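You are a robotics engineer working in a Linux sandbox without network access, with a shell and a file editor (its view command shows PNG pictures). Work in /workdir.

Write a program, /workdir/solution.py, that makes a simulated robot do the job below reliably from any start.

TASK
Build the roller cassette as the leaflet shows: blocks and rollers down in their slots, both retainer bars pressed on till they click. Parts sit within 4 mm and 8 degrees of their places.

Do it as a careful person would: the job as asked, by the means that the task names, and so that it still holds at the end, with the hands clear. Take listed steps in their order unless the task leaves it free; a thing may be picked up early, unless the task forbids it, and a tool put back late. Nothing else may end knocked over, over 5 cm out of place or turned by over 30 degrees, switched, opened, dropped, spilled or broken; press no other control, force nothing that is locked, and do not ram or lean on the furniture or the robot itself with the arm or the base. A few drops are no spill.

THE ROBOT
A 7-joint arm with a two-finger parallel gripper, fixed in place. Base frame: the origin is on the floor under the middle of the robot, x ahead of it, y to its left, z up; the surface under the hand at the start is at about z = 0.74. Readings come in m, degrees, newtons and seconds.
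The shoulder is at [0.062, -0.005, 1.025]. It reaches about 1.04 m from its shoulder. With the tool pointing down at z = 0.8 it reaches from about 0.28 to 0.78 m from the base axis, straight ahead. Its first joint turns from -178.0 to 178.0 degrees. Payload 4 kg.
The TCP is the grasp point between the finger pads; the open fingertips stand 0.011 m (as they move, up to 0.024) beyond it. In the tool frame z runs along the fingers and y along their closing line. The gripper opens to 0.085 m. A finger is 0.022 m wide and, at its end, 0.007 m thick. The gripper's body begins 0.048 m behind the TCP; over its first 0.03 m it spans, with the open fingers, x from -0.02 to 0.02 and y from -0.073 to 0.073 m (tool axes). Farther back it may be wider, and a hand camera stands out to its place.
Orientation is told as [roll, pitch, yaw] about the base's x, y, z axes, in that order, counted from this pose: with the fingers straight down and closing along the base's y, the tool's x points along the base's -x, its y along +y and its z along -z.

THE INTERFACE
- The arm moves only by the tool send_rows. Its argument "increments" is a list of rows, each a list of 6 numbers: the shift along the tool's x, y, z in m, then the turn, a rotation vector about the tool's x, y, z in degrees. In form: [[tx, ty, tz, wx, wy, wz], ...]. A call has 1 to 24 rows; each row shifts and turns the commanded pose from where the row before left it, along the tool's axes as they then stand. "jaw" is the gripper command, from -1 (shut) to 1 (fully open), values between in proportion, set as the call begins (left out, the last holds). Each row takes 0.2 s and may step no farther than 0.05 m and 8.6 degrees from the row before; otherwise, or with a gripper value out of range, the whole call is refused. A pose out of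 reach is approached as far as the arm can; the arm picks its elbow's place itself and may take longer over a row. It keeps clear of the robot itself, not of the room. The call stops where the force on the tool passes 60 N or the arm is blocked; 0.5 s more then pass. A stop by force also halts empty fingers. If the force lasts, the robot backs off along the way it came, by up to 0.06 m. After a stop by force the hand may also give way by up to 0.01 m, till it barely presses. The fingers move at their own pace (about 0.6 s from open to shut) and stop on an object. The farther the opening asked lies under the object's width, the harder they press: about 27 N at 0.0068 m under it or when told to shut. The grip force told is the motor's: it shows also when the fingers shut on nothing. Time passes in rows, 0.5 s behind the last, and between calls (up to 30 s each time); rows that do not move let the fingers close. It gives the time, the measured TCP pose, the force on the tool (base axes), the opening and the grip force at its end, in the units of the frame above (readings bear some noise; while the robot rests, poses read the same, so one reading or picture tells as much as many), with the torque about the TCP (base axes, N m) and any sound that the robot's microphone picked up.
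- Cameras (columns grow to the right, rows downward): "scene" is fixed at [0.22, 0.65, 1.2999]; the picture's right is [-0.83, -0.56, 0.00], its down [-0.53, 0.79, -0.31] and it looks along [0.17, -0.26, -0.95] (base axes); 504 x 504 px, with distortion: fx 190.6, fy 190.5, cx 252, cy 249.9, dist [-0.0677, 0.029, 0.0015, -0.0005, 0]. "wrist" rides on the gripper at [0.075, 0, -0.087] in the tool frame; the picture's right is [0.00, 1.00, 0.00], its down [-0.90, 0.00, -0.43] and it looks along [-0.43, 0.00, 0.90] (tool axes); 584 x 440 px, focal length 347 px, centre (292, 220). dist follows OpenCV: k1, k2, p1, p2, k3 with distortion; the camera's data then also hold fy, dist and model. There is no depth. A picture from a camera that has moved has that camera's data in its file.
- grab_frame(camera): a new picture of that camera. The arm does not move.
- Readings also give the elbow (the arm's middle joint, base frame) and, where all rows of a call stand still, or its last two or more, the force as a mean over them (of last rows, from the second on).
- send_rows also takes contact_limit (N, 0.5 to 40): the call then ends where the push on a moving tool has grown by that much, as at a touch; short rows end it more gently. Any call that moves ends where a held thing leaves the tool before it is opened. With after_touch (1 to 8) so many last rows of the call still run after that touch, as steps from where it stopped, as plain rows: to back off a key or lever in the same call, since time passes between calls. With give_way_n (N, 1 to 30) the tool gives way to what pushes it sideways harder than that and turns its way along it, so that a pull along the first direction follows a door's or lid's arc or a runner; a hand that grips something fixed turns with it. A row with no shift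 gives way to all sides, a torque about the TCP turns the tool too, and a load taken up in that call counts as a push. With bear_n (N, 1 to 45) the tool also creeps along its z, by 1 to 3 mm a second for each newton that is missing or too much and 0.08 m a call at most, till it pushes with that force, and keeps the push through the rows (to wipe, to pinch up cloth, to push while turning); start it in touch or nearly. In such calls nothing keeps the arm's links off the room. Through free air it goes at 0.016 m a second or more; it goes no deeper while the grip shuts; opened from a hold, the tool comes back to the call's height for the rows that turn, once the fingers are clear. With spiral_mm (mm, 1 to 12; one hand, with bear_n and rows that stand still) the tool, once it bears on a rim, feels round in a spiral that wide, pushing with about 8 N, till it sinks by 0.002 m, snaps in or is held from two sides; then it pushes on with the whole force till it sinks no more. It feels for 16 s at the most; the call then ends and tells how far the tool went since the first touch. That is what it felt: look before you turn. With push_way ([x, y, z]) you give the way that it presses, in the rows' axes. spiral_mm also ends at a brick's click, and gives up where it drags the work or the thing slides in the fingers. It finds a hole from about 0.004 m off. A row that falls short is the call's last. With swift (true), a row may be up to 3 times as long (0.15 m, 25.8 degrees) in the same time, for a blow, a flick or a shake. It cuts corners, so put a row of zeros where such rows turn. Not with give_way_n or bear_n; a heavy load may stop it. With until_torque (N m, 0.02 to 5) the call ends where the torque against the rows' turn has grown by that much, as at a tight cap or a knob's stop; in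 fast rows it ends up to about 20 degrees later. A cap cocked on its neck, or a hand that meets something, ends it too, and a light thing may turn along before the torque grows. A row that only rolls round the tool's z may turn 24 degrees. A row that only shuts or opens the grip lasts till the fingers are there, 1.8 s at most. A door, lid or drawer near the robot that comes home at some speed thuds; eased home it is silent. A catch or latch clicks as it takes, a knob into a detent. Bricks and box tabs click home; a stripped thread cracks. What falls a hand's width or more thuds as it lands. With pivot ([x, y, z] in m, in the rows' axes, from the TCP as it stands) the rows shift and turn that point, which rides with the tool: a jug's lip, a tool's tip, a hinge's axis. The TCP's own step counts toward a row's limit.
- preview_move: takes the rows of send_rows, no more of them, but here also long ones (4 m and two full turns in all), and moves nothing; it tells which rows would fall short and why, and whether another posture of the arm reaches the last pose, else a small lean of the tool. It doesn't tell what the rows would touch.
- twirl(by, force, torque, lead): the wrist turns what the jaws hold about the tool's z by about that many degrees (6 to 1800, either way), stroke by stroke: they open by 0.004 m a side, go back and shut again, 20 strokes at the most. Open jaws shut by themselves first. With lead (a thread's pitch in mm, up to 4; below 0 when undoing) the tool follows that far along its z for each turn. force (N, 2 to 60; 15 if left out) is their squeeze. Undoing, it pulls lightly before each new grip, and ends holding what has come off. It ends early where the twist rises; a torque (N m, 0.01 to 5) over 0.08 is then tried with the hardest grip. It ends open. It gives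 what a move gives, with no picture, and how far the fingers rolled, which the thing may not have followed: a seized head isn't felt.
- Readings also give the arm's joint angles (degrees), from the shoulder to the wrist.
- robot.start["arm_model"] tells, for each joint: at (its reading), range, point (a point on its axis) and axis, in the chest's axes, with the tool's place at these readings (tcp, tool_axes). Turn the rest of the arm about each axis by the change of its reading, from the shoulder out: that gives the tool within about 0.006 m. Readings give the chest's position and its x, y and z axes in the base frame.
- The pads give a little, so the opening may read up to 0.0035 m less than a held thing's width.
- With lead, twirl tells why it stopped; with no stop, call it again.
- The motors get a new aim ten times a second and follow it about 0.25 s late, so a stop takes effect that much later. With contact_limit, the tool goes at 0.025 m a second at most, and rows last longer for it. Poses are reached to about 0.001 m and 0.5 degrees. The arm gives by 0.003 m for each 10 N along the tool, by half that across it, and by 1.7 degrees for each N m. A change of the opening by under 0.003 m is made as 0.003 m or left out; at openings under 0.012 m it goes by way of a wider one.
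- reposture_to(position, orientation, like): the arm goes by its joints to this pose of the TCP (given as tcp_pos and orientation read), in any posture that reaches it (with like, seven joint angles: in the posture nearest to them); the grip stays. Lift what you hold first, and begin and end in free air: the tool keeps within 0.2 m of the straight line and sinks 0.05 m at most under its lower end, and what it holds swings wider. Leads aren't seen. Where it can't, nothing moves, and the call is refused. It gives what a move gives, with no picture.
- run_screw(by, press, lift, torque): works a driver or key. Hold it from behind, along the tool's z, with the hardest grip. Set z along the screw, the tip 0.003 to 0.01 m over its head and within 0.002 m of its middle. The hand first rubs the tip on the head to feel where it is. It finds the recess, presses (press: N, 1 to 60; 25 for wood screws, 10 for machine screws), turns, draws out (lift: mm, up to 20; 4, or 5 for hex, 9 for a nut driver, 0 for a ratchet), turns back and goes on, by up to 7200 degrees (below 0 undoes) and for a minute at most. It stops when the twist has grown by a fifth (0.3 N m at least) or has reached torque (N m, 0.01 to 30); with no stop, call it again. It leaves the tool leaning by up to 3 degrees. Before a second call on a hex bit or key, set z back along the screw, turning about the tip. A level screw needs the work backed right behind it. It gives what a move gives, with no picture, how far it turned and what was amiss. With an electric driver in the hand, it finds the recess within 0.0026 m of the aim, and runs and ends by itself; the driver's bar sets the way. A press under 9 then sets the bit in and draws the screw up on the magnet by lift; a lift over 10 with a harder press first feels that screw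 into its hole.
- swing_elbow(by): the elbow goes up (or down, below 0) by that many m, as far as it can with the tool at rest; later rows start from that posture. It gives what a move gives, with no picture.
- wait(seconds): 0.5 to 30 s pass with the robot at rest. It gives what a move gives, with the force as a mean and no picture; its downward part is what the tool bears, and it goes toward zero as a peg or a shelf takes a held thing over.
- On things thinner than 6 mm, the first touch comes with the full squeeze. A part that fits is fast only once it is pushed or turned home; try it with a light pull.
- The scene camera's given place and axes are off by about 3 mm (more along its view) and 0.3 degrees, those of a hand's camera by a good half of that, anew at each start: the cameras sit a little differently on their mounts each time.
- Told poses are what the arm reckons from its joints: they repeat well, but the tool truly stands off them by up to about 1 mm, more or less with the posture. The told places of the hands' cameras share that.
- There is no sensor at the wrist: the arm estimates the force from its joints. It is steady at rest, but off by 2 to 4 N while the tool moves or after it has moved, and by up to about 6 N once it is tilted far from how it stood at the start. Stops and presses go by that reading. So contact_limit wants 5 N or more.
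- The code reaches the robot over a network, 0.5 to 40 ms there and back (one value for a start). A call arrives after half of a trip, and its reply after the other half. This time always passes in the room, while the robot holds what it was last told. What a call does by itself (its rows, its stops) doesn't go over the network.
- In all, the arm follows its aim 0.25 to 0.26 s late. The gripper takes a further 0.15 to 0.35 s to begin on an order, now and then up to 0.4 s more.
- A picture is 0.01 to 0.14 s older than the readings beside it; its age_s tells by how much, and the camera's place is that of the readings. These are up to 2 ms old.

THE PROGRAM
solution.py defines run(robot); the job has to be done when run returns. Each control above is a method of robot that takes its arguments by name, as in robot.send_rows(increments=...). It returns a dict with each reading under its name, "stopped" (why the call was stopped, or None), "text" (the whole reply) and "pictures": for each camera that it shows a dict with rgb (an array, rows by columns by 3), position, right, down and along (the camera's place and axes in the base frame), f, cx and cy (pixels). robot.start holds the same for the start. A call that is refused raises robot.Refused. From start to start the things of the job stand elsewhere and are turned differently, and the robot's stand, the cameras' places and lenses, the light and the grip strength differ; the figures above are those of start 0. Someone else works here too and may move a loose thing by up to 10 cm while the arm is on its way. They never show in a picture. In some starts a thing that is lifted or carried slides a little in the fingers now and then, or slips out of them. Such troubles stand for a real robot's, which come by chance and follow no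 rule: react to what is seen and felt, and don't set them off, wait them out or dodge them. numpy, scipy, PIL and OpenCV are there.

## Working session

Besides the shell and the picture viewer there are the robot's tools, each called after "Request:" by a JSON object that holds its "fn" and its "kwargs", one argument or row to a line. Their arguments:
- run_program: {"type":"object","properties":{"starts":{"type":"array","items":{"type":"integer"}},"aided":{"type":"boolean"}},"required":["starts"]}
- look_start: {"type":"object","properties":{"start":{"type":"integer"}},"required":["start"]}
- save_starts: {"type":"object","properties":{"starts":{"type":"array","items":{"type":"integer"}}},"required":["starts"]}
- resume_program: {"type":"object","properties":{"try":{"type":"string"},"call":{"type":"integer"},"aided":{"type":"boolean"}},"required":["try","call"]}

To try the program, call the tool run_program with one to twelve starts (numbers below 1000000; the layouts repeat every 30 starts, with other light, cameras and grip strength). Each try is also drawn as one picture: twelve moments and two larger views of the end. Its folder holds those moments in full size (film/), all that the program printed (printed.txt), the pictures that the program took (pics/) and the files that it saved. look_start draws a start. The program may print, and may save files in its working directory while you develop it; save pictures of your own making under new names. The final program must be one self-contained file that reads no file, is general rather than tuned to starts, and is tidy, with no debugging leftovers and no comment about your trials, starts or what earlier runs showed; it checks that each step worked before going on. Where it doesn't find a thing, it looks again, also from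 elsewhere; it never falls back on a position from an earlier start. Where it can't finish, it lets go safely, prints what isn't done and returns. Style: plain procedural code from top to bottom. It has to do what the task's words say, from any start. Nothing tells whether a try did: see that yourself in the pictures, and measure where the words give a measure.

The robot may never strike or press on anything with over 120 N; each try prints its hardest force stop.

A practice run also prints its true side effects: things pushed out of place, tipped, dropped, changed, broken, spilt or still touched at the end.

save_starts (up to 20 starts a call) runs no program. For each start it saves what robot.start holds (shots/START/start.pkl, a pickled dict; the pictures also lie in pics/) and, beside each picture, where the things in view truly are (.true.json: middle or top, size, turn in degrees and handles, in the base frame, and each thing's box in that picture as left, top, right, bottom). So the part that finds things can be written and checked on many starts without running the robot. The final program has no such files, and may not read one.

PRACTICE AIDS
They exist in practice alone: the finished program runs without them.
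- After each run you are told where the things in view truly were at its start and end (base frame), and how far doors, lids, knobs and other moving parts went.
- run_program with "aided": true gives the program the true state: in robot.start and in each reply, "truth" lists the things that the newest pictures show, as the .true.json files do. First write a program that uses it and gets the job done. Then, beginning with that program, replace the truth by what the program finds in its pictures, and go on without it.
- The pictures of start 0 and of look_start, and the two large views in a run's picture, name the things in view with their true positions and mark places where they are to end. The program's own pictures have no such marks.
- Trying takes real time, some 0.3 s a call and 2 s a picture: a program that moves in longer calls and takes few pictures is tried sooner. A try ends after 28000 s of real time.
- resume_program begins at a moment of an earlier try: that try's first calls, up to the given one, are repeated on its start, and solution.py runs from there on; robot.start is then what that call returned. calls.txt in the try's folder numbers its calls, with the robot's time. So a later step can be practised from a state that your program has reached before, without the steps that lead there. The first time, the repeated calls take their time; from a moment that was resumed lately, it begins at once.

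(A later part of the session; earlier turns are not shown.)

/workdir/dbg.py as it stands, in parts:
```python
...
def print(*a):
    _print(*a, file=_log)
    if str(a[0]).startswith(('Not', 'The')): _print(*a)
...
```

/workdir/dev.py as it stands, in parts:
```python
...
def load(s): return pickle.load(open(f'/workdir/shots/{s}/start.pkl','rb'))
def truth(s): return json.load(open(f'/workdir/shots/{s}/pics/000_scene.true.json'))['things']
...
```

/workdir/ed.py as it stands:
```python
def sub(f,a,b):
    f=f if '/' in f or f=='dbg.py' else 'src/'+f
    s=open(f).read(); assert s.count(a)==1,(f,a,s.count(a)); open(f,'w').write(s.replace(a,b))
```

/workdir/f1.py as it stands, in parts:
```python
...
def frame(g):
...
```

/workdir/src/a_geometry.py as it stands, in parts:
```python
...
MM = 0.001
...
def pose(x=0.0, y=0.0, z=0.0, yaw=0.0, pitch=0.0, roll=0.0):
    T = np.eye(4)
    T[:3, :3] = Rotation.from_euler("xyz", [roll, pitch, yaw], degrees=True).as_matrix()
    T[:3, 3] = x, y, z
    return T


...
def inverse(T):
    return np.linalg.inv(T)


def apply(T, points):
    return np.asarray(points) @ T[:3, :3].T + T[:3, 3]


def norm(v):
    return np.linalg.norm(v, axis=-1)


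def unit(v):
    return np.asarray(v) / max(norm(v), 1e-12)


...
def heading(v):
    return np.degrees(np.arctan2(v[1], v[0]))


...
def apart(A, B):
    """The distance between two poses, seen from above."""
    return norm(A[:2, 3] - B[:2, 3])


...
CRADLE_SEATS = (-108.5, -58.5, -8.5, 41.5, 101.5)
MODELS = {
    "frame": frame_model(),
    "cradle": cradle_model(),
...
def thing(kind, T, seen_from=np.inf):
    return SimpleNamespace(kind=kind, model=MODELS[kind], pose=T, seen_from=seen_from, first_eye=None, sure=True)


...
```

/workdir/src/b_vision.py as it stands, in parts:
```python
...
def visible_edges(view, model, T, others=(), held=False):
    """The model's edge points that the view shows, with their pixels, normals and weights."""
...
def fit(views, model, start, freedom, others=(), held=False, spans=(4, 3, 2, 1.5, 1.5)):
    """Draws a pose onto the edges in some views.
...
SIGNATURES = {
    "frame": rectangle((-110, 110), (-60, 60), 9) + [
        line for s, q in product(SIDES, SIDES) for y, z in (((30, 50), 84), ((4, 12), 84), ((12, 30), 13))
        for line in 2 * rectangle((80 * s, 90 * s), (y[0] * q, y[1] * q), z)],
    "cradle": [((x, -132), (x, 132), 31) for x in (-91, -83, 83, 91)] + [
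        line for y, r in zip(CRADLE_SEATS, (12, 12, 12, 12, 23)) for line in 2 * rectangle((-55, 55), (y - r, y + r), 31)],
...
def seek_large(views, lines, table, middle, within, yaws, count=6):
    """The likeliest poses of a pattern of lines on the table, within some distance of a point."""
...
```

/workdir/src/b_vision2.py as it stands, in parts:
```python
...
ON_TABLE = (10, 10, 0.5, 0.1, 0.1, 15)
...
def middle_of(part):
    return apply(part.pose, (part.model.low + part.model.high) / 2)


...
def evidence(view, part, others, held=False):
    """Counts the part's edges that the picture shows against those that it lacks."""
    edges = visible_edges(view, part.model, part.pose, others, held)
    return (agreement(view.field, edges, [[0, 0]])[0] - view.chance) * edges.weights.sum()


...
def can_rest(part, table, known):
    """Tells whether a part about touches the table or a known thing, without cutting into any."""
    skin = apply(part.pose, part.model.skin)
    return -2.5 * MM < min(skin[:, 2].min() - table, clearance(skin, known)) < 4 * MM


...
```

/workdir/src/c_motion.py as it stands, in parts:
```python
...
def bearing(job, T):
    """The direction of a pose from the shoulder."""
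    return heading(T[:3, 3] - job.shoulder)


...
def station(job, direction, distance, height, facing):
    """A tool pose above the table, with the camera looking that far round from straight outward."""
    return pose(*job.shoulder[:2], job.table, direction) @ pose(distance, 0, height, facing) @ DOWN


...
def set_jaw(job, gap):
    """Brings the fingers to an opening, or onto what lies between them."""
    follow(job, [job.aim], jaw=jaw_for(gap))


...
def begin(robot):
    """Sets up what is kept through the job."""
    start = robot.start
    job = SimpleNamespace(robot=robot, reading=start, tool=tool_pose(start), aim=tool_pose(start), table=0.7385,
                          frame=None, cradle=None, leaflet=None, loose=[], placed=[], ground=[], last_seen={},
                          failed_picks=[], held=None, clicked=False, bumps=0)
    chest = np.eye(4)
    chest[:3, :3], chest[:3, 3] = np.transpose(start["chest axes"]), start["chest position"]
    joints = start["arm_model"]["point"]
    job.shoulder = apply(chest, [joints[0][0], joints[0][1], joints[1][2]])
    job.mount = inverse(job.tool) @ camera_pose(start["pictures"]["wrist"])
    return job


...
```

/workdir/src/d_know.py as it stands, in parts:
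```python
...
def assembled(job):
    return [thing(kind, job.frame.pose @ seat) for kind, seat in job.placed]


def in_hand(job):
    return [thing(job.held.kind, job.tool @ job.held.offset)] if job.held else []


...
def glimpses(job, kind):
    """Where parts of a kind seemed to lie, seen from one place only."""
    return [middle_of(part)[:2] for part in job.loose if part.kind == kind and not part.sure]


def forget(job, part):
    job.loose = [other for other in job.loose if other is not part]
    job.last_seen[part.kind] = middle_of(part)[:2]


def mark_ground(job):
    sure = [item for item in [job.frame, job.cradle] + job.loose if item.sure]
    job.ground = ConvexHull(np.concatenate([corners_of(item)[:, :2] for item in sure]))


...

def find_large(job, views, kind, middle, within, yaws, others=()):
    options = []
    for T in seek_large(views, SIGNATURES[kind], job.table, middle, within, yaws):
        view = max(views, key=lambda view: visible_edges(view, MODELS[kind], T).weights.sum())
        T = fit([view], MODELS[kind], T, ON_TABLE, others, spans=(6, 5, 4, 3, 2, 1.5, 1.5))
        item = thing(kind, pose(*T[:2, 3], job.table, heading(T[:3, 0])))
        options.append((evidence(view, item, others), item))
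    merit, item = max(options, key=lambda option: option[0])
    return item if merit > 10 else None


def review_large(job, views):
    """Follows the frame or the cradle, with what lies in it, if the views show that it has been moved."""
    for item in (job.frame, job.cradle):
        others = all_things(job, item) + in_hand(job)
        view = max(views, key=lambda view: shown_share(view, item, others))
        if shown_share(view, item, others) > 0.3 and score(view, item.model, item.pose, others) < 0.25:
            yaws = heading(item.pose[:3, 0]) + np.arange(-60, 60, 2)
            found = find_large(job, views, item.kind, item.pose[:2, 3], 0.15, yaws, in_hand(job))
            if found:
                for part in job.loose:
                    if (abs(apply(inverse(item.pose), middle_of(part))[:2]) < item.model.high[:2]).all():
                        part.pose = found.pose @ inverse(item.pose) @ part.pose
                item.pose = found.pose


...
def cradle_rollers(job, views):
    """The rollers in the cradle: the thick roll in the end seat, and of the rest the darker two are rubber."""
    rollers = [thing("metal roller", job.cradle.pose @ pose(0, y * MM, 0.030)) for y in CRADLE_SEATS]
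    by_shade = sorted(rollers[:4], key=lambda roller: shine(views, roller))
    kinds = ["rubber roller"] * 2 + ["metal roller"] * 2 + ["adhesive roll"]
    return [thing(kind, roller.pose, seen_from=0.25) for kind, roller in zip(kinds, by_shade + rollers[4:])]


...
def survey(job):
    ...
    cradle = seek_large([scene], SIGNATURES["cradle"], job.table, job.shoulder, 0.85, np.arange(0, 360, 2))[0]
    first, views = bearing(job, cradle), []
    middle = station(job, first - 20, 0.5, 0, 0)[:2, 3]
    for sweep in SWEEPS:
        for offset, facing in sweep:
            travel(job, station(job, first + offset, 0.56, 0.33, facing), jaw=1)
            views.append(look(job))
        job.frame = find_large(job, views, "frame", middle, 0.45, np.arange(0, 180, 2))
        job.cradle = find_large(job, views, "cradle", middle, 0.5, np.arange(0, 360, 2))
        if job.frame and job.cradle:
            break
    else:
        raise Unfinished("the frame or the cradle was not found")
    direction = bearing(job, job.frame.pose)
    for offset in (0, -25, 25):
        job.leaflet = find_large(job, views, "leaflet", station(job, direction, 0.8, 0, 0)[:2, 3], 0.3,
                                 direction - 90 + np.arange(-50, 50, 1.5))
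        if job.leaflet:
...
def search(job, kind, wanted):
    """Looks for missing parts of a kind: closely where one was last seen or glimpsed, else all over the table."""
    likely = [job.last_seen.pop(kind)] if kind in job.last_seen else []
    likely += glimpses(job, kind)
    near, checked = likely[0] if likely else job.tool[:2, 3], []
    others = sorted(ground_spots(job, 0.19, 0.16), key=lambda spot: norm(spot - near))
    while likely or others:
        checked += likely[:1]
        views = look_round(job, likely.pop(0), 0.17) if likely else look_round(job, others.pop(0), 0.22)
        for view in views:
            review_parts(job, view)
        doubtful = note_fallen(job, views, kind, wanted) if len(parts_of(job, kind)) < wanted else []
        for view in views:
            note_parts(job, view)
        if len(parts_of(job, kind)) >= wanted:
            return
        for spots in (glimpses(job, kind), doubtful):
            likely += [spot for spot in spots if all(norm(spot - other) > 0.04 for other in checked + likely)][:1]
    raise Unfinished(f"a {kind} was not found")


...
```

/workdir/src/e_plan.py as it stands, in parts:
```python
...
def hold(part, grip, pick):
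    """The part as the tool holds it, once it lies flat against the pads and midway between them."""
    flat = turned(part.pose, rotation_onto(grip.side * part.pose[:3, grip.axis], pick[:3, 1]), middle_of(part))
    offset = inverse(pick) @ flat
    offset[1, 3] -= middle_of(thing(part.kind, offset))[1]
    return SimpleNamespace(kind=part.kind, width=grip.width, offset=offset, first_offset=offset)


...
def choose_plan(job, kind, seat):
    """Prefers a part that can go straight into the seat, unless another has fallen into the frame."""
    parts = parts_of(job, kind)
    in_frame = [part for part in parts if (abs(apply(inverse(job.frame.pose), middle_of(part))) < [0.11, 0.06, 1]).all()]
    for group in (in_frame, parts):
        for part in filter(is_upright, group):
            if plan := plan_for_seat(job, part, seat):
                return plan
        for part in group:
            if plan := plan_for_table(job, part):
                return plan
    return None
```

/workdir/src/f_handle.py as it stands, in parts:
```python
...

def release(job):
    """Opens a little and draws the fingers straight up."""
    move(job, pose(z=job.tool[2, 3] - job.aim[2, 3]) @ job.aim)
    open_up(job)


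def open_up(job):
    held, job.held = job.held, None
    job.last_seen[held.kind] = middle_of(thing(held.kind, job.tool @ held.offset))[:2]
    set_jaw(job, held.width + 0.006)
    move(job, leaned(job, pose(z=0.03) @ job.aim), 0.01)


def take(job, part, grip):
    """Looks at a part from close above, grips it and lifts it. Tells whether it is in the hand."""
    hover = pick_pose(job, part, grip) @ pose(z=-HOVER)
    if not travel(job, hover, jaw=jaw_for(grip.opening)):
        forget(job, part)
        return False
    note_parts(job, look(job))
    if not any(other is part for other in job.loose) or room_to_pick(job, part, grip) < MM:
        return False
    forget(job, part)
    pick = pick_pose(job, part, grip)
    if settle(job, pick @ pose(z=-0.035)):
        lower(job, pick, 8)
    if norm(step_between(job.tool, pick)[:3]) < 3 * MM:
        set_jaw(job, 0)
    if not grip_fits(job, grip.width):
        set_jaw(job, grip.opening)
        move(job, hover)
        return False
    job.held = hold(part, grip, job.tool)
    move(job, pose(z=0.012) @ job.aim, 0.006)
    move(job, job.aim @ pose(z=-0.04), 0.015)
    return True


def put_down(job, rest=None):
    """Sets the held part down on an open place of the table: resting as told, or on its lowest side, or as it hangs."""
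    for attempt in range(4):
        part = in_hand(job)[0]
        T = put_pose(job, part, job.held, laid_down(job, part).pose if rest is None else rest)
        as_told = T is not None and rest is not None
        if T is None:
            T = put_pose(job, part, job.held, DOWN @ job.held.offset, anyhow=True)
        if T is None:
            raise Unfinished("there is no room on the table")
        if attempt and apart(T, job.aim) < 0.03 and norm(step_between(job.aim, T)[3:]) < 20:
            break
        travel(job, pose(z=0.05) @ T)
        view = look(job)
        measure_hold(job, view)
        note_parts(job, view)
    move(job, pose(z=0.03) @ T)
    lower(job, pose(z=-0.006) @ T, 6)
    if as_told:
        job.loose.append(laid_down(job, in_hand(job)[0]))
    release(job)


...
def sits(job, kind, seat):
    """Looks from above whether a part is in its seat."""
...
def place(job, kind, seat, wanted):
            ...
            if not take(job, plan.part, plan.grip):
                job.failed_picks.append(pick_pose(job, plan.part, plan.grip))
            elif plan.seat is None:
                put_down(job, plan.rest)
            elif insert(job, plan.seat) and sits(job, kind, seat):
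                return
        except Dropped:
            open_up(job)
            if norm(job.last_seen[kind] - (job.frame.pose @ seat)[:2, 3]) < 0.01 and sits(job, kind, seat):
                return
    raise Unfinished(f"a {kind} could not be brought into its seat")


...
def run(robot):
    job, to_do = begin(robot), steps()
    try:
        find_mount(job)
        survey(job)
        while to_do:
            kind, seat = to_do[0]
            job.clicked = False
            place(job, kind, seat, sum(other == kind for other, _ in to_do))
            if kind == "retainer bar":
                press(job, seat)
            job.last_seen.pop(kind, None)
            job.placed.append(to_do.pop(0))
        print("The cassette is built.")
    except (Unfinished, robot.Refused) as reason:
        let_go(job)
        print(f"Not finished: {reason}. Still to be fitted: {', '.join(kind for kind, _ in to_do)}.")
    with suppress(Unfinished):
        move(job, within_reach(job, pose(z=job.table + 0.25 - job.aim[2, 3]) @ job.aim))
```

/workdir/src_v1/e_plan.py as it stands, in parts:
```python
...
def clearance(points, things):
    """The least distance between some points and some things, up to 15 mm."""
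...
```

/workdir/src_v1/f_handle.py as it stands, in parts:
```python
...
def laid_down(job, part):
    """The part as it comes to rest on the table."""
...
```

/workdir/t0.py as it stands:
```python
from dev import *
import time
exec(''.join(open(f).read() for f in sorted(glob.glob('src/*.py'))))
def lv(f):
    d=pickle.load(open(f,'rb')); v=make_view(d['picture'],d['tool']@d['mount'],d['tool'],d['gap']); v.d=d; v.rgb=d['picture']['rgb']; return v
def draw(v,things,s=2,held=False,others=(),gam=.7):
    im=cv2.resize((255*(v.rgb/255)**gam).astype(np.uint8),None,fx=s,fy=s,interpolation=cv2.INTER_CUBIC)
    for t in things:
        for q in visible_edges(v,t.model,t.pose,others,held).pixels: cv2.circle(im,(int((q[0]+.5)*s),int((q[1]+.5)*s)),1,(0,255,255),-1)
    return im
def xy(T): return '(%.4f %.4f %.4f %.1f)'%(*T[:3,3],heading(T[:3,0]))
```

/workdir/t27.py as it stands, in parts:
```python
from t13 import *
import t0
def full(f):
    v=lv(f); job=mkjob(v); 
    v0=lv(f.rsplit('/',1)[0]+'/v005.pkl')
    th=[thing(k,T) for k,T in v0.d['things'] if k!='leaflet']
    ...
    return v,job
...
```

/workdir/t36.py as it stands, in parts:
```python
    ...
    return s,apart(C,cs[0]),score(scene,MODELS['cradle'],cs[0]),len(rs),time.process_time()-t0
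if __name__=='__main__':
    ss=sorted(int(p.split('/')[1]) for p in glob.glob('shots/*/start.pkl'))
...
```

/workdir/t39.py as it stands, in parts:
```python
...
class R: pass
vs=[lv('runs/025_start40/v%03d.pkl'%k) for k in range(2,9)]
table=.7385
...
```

```bash
cd /workdir && cat > e1.py <<'E'
from ed import sub
sub('d_know.py','''def find_large(job, views, kind, middle, within, yaws, others=()):
    options = []
    for T in seek_large(views, SIGNATURES[kind], job.table, middle, within, yaws):
        view = max(views, key=lambda view: visible_edges(view, MODELS[kind], T).weights.sum())
        T = fit([view], MODELS[kind], T, ON_TABLE, others, spans=(6, 5, 4, 3, 2, 1.5, 1.5))
        item = thing(kind, pose(*T[:2, 3], job.table, heading(T[:3, 0])))
        options.append((evidence(view, item, others), item))
    merit, item = max(options, key=lambda option: option[0])
    return item if merit > 10 else None
''','''def find_large(job, views, kind, middle, within, yaws, others=(), cargo=()):
    """The frame, cradle or leaflet that best explains some views, along with the parts (kind, place) that it holds."""
    options = []
    for T, yaw in product(seek_large(views, SIGNATURES[kind], job.table, middle, within, yaws), (-2, 0, 2)):
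        best = sorted(views, key=lambda view: -visible_edges(view, MODELS[kind], T).weights.sum())[:2]
        T = fit(best, MODELS[kind], T @ pose(yaw=yaw), ON_TABLE, others, spans=(6, 5, 4, 3, 2, 1.5, 1.5))
        item = thing(kind, pose(*T[:2, 3], job.table, heading(T[:3, 0])))
        group = [item] + [thing(name, item.pose @ place) for name, place in cargo]
        item.evidence = sum(evidence(view, member, [*others, *(other for other in group if other is not member)])
                            for view, member in product(best, group))
        options.append(item)
    item = max(options, key=lambda option: option.evidence)
    return item if item.evidence > 10 else None
''')
sub('a_geometry.py','''MODELS = {
''','''FULL_CRADLE = [("adhesive roll" if y == CRADLE_SEATS[-1] else "metal roller", pose(0, y * MM, 0.030))
               for y in CRADLE_SEATS]
MODELS = {
''')
sub('d_know.py','''    rollers = [thing("metal roller", job.cradle.pose @ pose(0, y * MM, 0.030)) for y in CRADLE_SEATS]
''','''    rollers = [thing(kind, job.cradle.pose @ place) for kind, place in FULL_CRADLE]
''')
sub('d_know.py','''"cradle", middle, 0.5, np.arange(0, 360, 2))
        if''','''"cradle", middle, 0.5, np.arange(0, 360, 2), cargo=FULL_CRADLE)
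        if''')
E
python e1.py; cat > t40.py <<'E'
from t0 import *
import sys, t0
from multiprocessing import Pool
src=''.join(open(f).read() for f in sorted(glob.glob('src/*.py'))).replace("    item = max(options, key=lambda option: option.evidence)\n    return item if item.evidence > 10 else None","    return options")
exec(src)
class R: pass
def one(run):
    s=int(run.split('start')[1])%30
    vs=[]
    for k in range(1,10):
        f='%s/v%03d.pkl'%(run,k)
        if os.path.exists(f):
            v=lv(f)
            if v.d['tag']=='survey' and len(vs)<(7 if '025' in run or '026' in run else 4): vs.append(v)
    r=R(); r.start=load(s); job=begin(r); tr=truth(s)
    rs=np.array([t['centre'] for t in tr if 'roll' in t['name']]); ad=np.array([t['centre'] for t in tr if 'adhes' in t['name']][0])
    d=unit(ad-rs.mean(0)); C=pose(*(ad-d*.1015)[:2],.7385,heading(d)-90)
    f=[t for t in tr if 'frame' in t['name']][0]; F=pose(*f['centre'][:2],.7385,[f[k] for k in f if 'turn' in k or 'yaw' in k][0])
    rng=np.random.default_rng(int(sys.argv[1]))
    middle=station(job,bearing(job,vs[0].tool)-38,.5,0,0)[:2,3]+rng.uniform(-.002,.002,2)
    if run.endswith('025_start40'): middle=station(job,bearing(job,vs[0].tool)-38,.5,0,0)[:2,3]
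    out=[]; t=time.process_time()
    for kind,T,per,cargo in (('cradle',C,360,FULL_CRADLE),('frame',F,180,())):
        op=find_large(job,vs,kind,middle,.5,np.arange(0,per,2),cargo=cargo)
        err=lambda o:(apart(o.pose,T)*1e3,abs((heading(o.pose[:3,0])-heading(T[:3,0])+per/2)%per-per/2))
        b=max(op,key=lambda o:o.evidence); wrong=[o.evidence for o in op if err(o)[0]>8 or err(o)[1]>3]
        out+=[*err(b),b.evidence,max(wrong,default=-999),sum(err(o)[0]<5 and err(o)[1]<1.5 for o in op)]
    return run,np.array(out+[time.process_time()-t])
if __name__=='__main__':
    runs=[r for r in sorted(glob.glob('runs/0*')) if r[5:8] in sys.argv[2:] and '017_start33' not in r and '017_start35' not in r]
    with Pool(2) as P: Q=P.map(one,runs)
    np.set_printoptions(precision=1,suppress=True,linewidth=200)
    for key in (lambda q:-q[1][0],lambda q:q[1][2]-q[1][3],lambda q:-q[1][5],lambda q:q[1][7]-q[1][8]):
        for q in sorted(Q,key=key)[:4]: print(*q)
        print()
    A=np.array([q[1] for q in Q]); print(A.min(0),A.max(0),len(A))
E
export OMP_NUM_THREADS=1 OPENBLAS_NUM_THREADS=1; timeout 575 python t40.py 0 017 024 025 016 2>&1| head -50
```

```text
runs/025_start45 [   4.2    0.2  397.6  188.2    3.     2.9    0.6  477.4 -191.9    3.     8.4]
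runs/017_start36 [  3.    0.  397.  -94.6   3.    0.5   0.  247.1 -75.1   3.    6.7]
runs/025_start133 [   2.9    0.3  533.2   93.     3.     0.5    0.3  402.3 -128.8    3.     8.2]
runs/025_start44 [   2.8    0.2  449.4  -85.7    3.     0.6    0.5  332.8 -202.5    3.     8.4]

runs/024_start35 [  1.7   0.4 417.6 296.1   3.    1.8   0.3 394.8 -90.2   3.    6.9]
runs/016_start5 [  2.7   0.3 497.9 292.    3.    0.3   0.2 352.6 -68.6   3.    8.8]
runs/025_start45 [   4.2    0.2  397.6  188.2    3.     2.9    0.6  477.4 -191.9    3.     8.4]
runs/016_start25 [  1.2   0.3 423.  172.6   3.    0.8   0.4 284.9  11.9   3.    7.7]

runs/025_start45 [   4.2    0.2  397.6  188.2    3.     2.9    0.6  477.4 -191.9    3.     8.4]
runs/024_start35 [  1.7   0.4 417.6 296.1   3.    1.8   0.3 394.8 -90.2   3.    6.9]
runs/017_start39 [   2.3    0.   521.2 -127.7    3.     1.8    0.4  352.2 -138.5    3.     7.6]
runs/025_start50 [   1.1    0.   608.6 -118.5    2.     1.8    0.   457.5 -169.     3.     8.5]

runs/016_start6 [  2.8   0.2 514.8 -70.3   3.    1.4   0.1 229.9 -24.2   3.    7.7]
runs/016_start25 [  1.2   0.3 423.  172.6   3.    0.8   0.4 284.9  11.9   3.    7.7]
runs/017_start36 [  3.    0.  397.  -94.6   3.    0.5   0.  247.1 -75.1   3.    6.7]
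runs/024_start121 [  2.2   0.1 539.4 176.4   3.    1.3   0.1 390.5  -2.3   3.    6.6]

[   0.6    0.   397.  -146.8    2.     0.2    0.   229.9 -202.5    3.     6.6] [  4.2   0.9 676.6 296.1   3.    2.9   0.6 516.8  11.9   3.   10.3] 32
```

```bash
cd /workdir && cat > e1.py <<'E'
from ed import sub
sub('d_know.py','''            yaws = heading(item.pose[:3, 0]) + np.arange(-60, 60, 2)
            found = find_large(job, views, item.kind, item.pose[:2, 3], 0.15, yaws, in_hand(job))
            if found:
                for part in job.loose:
                    if (abs(apply(inverse(item.pose), middle_of(part))[:2]) < item.model.high[:2]).all():
                        part.pose = found.pose @ inverse(item.pose) @ part.pose
                item.pose = found.pose
''','''            carried = [part for part in job.loose + assembled(job) if lies_over(part, item)]
            cargo = [(part.kind, inverse(item.pose) @ part.pose) for part in carried]
            yaws = heading(item.pose[:3, 0]) + np.arange(-60, 60, 2)
            if found := find_large(job, views, item.kind, item.pose[:2, 3], 0.15, yaws, in_hand(job), cargo):
                for member in carried + [item]:
                    member.pose = found.pose @ inverse(item.pose) @ member.pose
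''')
sub('d_know.py','''def mark_ground(job):''','''def lies_over(part, item):
    return (abs(apply(inverse(item.pose), middle_of(part))[:2]) < item.model.high[:2]).all()


def mark_ground(job):''')
sub('e_plan.py','''    in_frame = [part for part in parts if (abs(apply(inverse(job.frame.pose), middle_of(part))) < [0.11, 0.06, 1]).all()]
    for group in (in_frame, parts):''','''    for group in ([part for part in parts if lies_over(part, job.frame)], parts):''')
sub('b_vision2.py','''    """Tells whether a part about touches the table or a known thing, without cutting into any."""
    skin = apply(part.pose, part.model.skin)
    return -2.5 * MM < min(skin[:, 2].min() - table, clearance(skin, known)) < 4 * MM
''','''    """Tells whether a part about touches the table or a thing that can bear it, without cutting into any."""
    skin = apply(part.pose, part.model.skin)
    gap = min(skin[:, 2].min() - table, clearance(skin, [item for item in known if item.kind != "leaflet"]))
    return -2.5 * MM < min(gap, clearance(skin, known)) and gap < 4 * MM
''')
E
python e1.py; for r in 133 41 42 43 44 45 46 47 48 49 50; do echo == $r; grep -n "TAKE FAILED\|INSERT FAILED\|DROPPED\|SEARCH [a-z]* [a-z]* \|sits=0\|UNWIND\|TABLE\|NONE\|LARGE\|FALLEN\|TEXT" runs/025_start$r/log.txt | cut -c1-110 | head -12; done
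```

```text
== 133
20: SEARCH low block 4 3
86: TAKE FAILED
87: SEARCH low block 2 1
91:    FALLEN low block (0.5039 0.0218 0.7378 y49.6) [0.5041 0.0215 0.7449] up1.0 q0.57 ev127
112: plan 1.6s TABLE
== 41
20: SEARCH low block 4 3
321: TAKE FAILED
322: SEARCH retainer bar 1 0
== 42
236:    DROPPED in travel line_up (0.0920 0.6749 0.8934 y135.6) gap0.0 None stopped in row 4: the held thing l
238: SEARCH rubber roller 2 1
242:    FALLEN rubber roller (0.0972 0.7170 0.7673 y135.6) [0.0972 0.7170 0.7673] up1.0 q0.61 ev210
== 43
20: SEARCH low block 4 3
99: plan 1.1s TABLE
== 44
20: SEARCH low block 4 3
164: TAKE FAILED
165: SEARCH tall block 4 3
169:    FALLEN tall block (0.6225 0.2887 0.7381 y57.3) [0.6226 0.2887 0.7512] up1.0 q0.49 ev105
228: plan 2.6s TABLE
== 45
318: plan 0.5s TABLE
== 46
== 47
== 48
20: SEARCH low block 4 3
== 49
82:    DROPPED in travel line_up (0.4176 0.4517 0.8927 y47.2) gap0.0 None stopped in row 18: the held thing le
84: SEARCH low block 2 1
88:    FALLEN low block (0.4504 0.4248 0.7488 y122.7) [0.4508 0.4245 0.7559] up1.0 q0.46 ev124
90: plan 4.1s TABLE
340: plan 0.4s TABLE
== 50
20: SEARCH low block 4 3
197: SEARCH tall block 2 1
```

```bash
cd /workdir && for r in 41 44 48 50; do echo == $r; sed -n '9,32p' runs/025_start$r/log.txt | grep -v "tall\|bar\|roll" | cut -c1-90 | head -14; done; sed -n 190,203p runs/025_start50/log.txt | cut -c1-120
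```

```text
== 41
  look v008 survey t=36 J [56 36 -10 52 6 92 127] dev-4
    NEW low block (0.4084 0.3832 0.7385 y144.3) up1.0 q0.58
    NEW low block (0.5853 0.1465 0.7385 y42.9) up1.0 q0.59
    NEW low block (0.5478 0.2911 0.7385 y66.9) up1.0 q0.58
    NEW low block (0.6239 -0.0469 0.7385 y110.7) up1.0 q0.49
 SEARCH low block 4 3
  look v009 look_round t=72 J [29 23 27 92 -11 67 44] dev19
  look v010 look_round t=81 J [54 37 74 92 -36 78 -112] dev44
 SEARCH done
   frame (0.3013 0.2892 0.7385 y102.9) inf
   cradle (0.1602 0.5692 0.7385 y-44.1) inf
   leaflet (0.5560 0.5077 0.7385 y-46.3) inf
   low block (0.4076 0.3832 0.7385 y144.6) 0.41
== 44
  look v008 survey t=36 J [33 43 -50 51 32 97 112] dev-19
    NEW low block (0.7547 0.1944 0.7385 y96.4) up1.0 q0.43
    NEW low block (0.4222 0.0519 0.7385 y153.7) up1.0 q0.47
    NEW low block (0.6863 -0.0537 0.7385 y59.8) up1.0 q0.45
    NEW low block (0.7168 0.1579 0.7385 y-0.6) up1.0 q0.60
 SEARCH low block 4 3
  look v009 look_round t=72 J [4 36 -19 68 12 78 17] dev-10
  look v010 look_round t=80 J [26 35 22 69 -13 78 -146] dev12
 SEARCH done
   frame (0.5060 0.2929 0.7385 y130.6) inf
   cradle (0.1994 0.4687 0.7385 y-65.6) inf
   leaflet (0.5958 0.4569 0.7385 y-46.9) inf
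== 48
  look v008 survey t=40 J [2 44 -52 51 33 97 112] dev-20
    NEW low block (0.5537 -0.2332 0.7385 y137.9) up1.0 q0.50
    NEW low block (0.5896 -0.0725 0.7385 y64.5) up1.0 q0.62
    NEW low block (0.3958 -0.0828 0.7385 y160.0) up1.0 q0.58
    NEW low block (0.3562 -0.2889 0.7385 y123.6) up1.0 q0.66
 SEARCH low block 4 3
  look v009 look_round t=75 J [-62 26 -57 101 24 66 131] dev-40
  look v010 look_round t=83 J [-34 17 -14 102 5 62 -30] dev-11
 SEARCH done
   frame (0.5418 0.1073 0.7385 y47.7) inf
   cradle (0.5040 0.3984 0.7385 y-111.5) inf
   leaflet (0.7374 0.2076 0.7385 y-101.8) inf
   low block (0.5539 -0.2333 0.7386 y138.1) 0.38
== 50
  look v008 survey t=36 J [34 48 -68 51 45 102 106] dev-23
    NEW low block (0.5277 0.2127 0.7385 y10.1) up1.0 q0.57
    NEW low block (0.4476 0.1515 0.7385 y108.2) up1.0 q0.54
    NEW low block (0.4152 0.1888 0.7385 y135.1) up1.0 q0.60
    NEW low block (0.6521 0.0292 0.7385 y139.9) up1.0 q0.54
 SEARCH low block 4 3
  look v009 look_round t=72 J [-17 50 -51 69 38 78 65] dev-23
  look v010 look_round t=80 J [2 41 -9 69 7 70 -94] dev-5
 SEARCH done
   frame (0.3754 0.3690 0.7385 y140.0) inf
   cradle (0.1828 0.5411 0.7385 y-47.6) inf
   leaflet (0.4530 0.5489 0.7385 y-43.7) inf
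   low block (0.5271 0.2129 0.7385 y10.0) 0.36
    lower ok=1 t=417.2 miss[0.3 -0.1 -2.5 -0.0 0.0 0.0] F[-0.7 -0.7 5.7] gap18.7  
    release at [-85.1 20.4 28.7 -0.2 0.1 0.1]
    set_jaw ok=1 t=419.2 miss[0.0 0.0 -0.2 -0.0 0.0 0.0] F[-0.3 0.0 1.4] gap24.8  
 -> inserted
  look v042 sits t=422 J [11 40 -46 94 33 60 -18] dev-29
    frame ok=1 q0.72 d[0.2 -0.1 0.0 0.0 0.0 0.0]
    sits=1 tall block q0.21 d[-0.3 -0.6 0.3 -0.0 -0.0 -0.1]
 SEARCH tall block 2 1
  look v043 look_round t=428 J [12 47 -70 83 44 80 55] dev-36
  look v044 look_round t=436 J [33 31 -24 84 14 68 -101] dev-15
    note_fallen 18.4s
  look v045 look_round t=462 J [14 16 -21 104 6 60 -96] dev-17
  look v046 look_round t=470 J [-14 28 -65 103 28 66 62] dev-45
    note_fallen 29.8s
```

```bash
cd /workdir && grep -n "tall block (" runs/025_start50/log.txt | cut -c1-120 | head -30; sed -n 203,215p runs/025_start50/log.txt | cut -c1-120
```

```text
13:    NEW tall block (0.6241 0.1128 0.7385 y55.0) up1.0 q0.57
14:    NEW tall block (0.4736 0.2426 0.7385 y81.0) up1.0 q0.60
17:    NEW tall block (0.5677 0.0088 0.7385 y119.8) up1.0 q0.60
18:    NEW tall block (0.6898 0.0670 0.7385 y118.0) up1.0 q0.67
35:   tall block (0.6234 0.1143 0.7386 y54.5) 0.26
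36:   tall block (0.4733 0.2427 0.7385 y81.4) 0.40
39:   tall block (0.5672 0.0095 0.7387 y120.1) 0.27
40:   tall block (0.6893 0.0675 0.7388 y118.0) 0.28
159: take tall block (0.4737 0.2425 0.7392 y81.1) up1.0 r0.479 ax0 p0 r0 tw-39
163: insert tall block (-0.0850 -0.0210 0.0292 y0.0) r0.514
178: take tall block (0.6235 0.1138 0.7389 y54.5) up1.0 r0.575 ax0 p0 r0 tw-47
180:    GONE tall block (0.6892 0.0674 0.7392 y118.3)
183: insert tall block (-0.0850 0.0210 0.0292 y0.0) r0.472
210:    NEW tall block (0.7329 0.0178 0.7386 y110.0) up1.0 q0.68
215: take tall block (0.5672 0.0097 0.7390 y120.2) up1.0 r0.507 ax0 p0 r0 tw29
219: insert tall block (0.0850 -0.0210 0.0292 y0.0) r0.512
234: take tall block (0.7328 0.0177 0.7387 y109.8) up1.0 r0.673 ax0 p0 r0 tw18
238: insert tall block (0.0850 0.0210 0.0292 y0.0) r0.471
    note_fallen 29.8s
  look v047 look_round t=504 J [18 51 -52 55 38 88 69] dev-20
  look v048 look_round t=513 J [32 44 -14 55 10 82 -96] dev-6
    note_fallen 34.6s
  look v049 look_round t=547 J [13 37 -10 71 6 73 -94] dev-5
  look v050 look_round t=555 J [-6 46 -53 70 36 80 65] dev-25
    note_fallen 7.5s
    NEW tall block (0.7329 0.0178 0.7386 y110.0) up1.0 q0.68
  look v051 look_round t=568 J [-8 50 -39 57 29 82 28] dev-16
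  look v052 look_round t=577 J [9 44 3 59 -2 77 -134] dev1
 SEARCH done
 plan 0.1s seat
 take tall block (0.5672 0.0097 0.7390 y120.2) up1.0 r0.507 ax0 p0 r0 tw29
```

```bash
cd /workdir && cat > e1.py <<'E'
from ed import sub
sub('d_know.py','''    job.last_seen[part.kind] = middle_of(part)[:2]
''','''    if part.sure:
        job.last_seen.append(part)
''')
sub('d_know.py','''    likely = [job.last_seen.pop(kind)] if kind in job.last_seen else []
    likely += glimpses(job, kind)
''','''    likely = [middle_of(part)[:2] for part in reversed(job.last_seen) if part.kind == kind] + glimpses(job, kind)
    job.last_seen = [part for part in job.last_seen if part.kind != kind]
''')
sub('c_motion.py','''last_seen={}''','''last_seen=[]''')
sub('f_handle.py','''    held, job.held = job.held, None
    job.last_seen[held.kind] = middle_of(thing(held.kind, job.tool @ held.offset))[:2]
    set_jaw(job, held.width + 0.006)
''','''    job.last_seen += in_hand(job)
    width, job.held = job.held.width, None
    set_jaw(job, width + 0.006)
''')
sub('f_handle.py','''    job.held = hold(part, grip, job.tool)
''','''    job.held = hold(part, grip, job.tool)
    job.last_seen.pop()
''')
sub('f_handle.py','''            if norm(job.last_seen[kind] - (job.frame.pose @ seat)[:2, 3]) < 0.01 and sits(job, kind, seat):''',
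'''            if apart(job.last_seen[-1].pose, job.frame.pose @ seat) < 0.01 and sits(job, kind, seat):''')
sub('f_handle.py','''            job.last_seen.pop(kind, None)
''','''            job.last_seen = [part for part in job.last_seen if not lies_over(part, job.frame)]
''')
sub('f_handle.py','''    if as_told:
        job.loose.append(laid_down(job, in_hand(job)[0]))
    release(job)
''','''    release(job)
    if as_told:
        job.loose.append(laid_down(job, job.last_seen.pop()))
''')
E
python e1.py; ./build.sh; rm -f log.txt; grep -n last_seen src/*.py dbg.py t13.py t27.py
```

```text
src/c_motion.py:214:                          frame=None, cradle=None, leaflet=None, loose=[], placed=[], ground=[], last_seen=[],
src/d_know.py:37:        job.last_seen.append(part)
src/d_know.py:227:    likely = [middle_of(part)[:2] for part in reversed(job.last_seen) if part.kind == kind] + glimpses(job, kind)
src/d_know.py:228:    job.last_seen = [part for part in job.last_seen if part.kind != kind]
src/f_handle.py:17:    job.last_seen += in_hand(job)
src/f_handle.py:43:    job.last_seen.pop()
src/f_handle.py:69:        job.loose.append(laid_down(job, job.last_seen.pop()))
src/f_handle.py:177:            if apart(job.last_seen[-1].pose, job.frame.pose @ seat) < 0.01 and sits(job, kind, seat):
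src/f_handle.py:232:            job.last_seen = [part for part in job.last_seen if not lies_over(part, job.frame)]
t13.py:5:    d=v.d; job=SimpleNamespace(tool=d['tool'],table=d['table'],shoulder=d['shoulder'],frame=None,cradle=None,leaflet=None,loose=[],placed=list(d['placed']),held=SimpleNamespace(**d['held']) if d['held'] else None,last_seen={},failed_picks=[])
```

```bash
cd /workdir && sed -i 's/last_seen={}/last_seen=[]/' t13.py; python - <<'E'
from dev import *
import collections
c=collections.Counter()
for p in glob.glob('shots/*/start.pkl'):
    s=int(p.split('/')[1])
    c.update({(t['name'],t['centre'][2]) for t in truth(s) if 'frame' in t['name'] or 'low' in t['name']})
print(c)
E
rm -rf runs/011_* runs/012_* runs/013_*; df -h . | tail -1
```

```text
Counter({('cassette frame', 0.787): 150, ('low bearing block', 0.747): 150})
/dev/vda        252G  5.7G   76G   7% /
```

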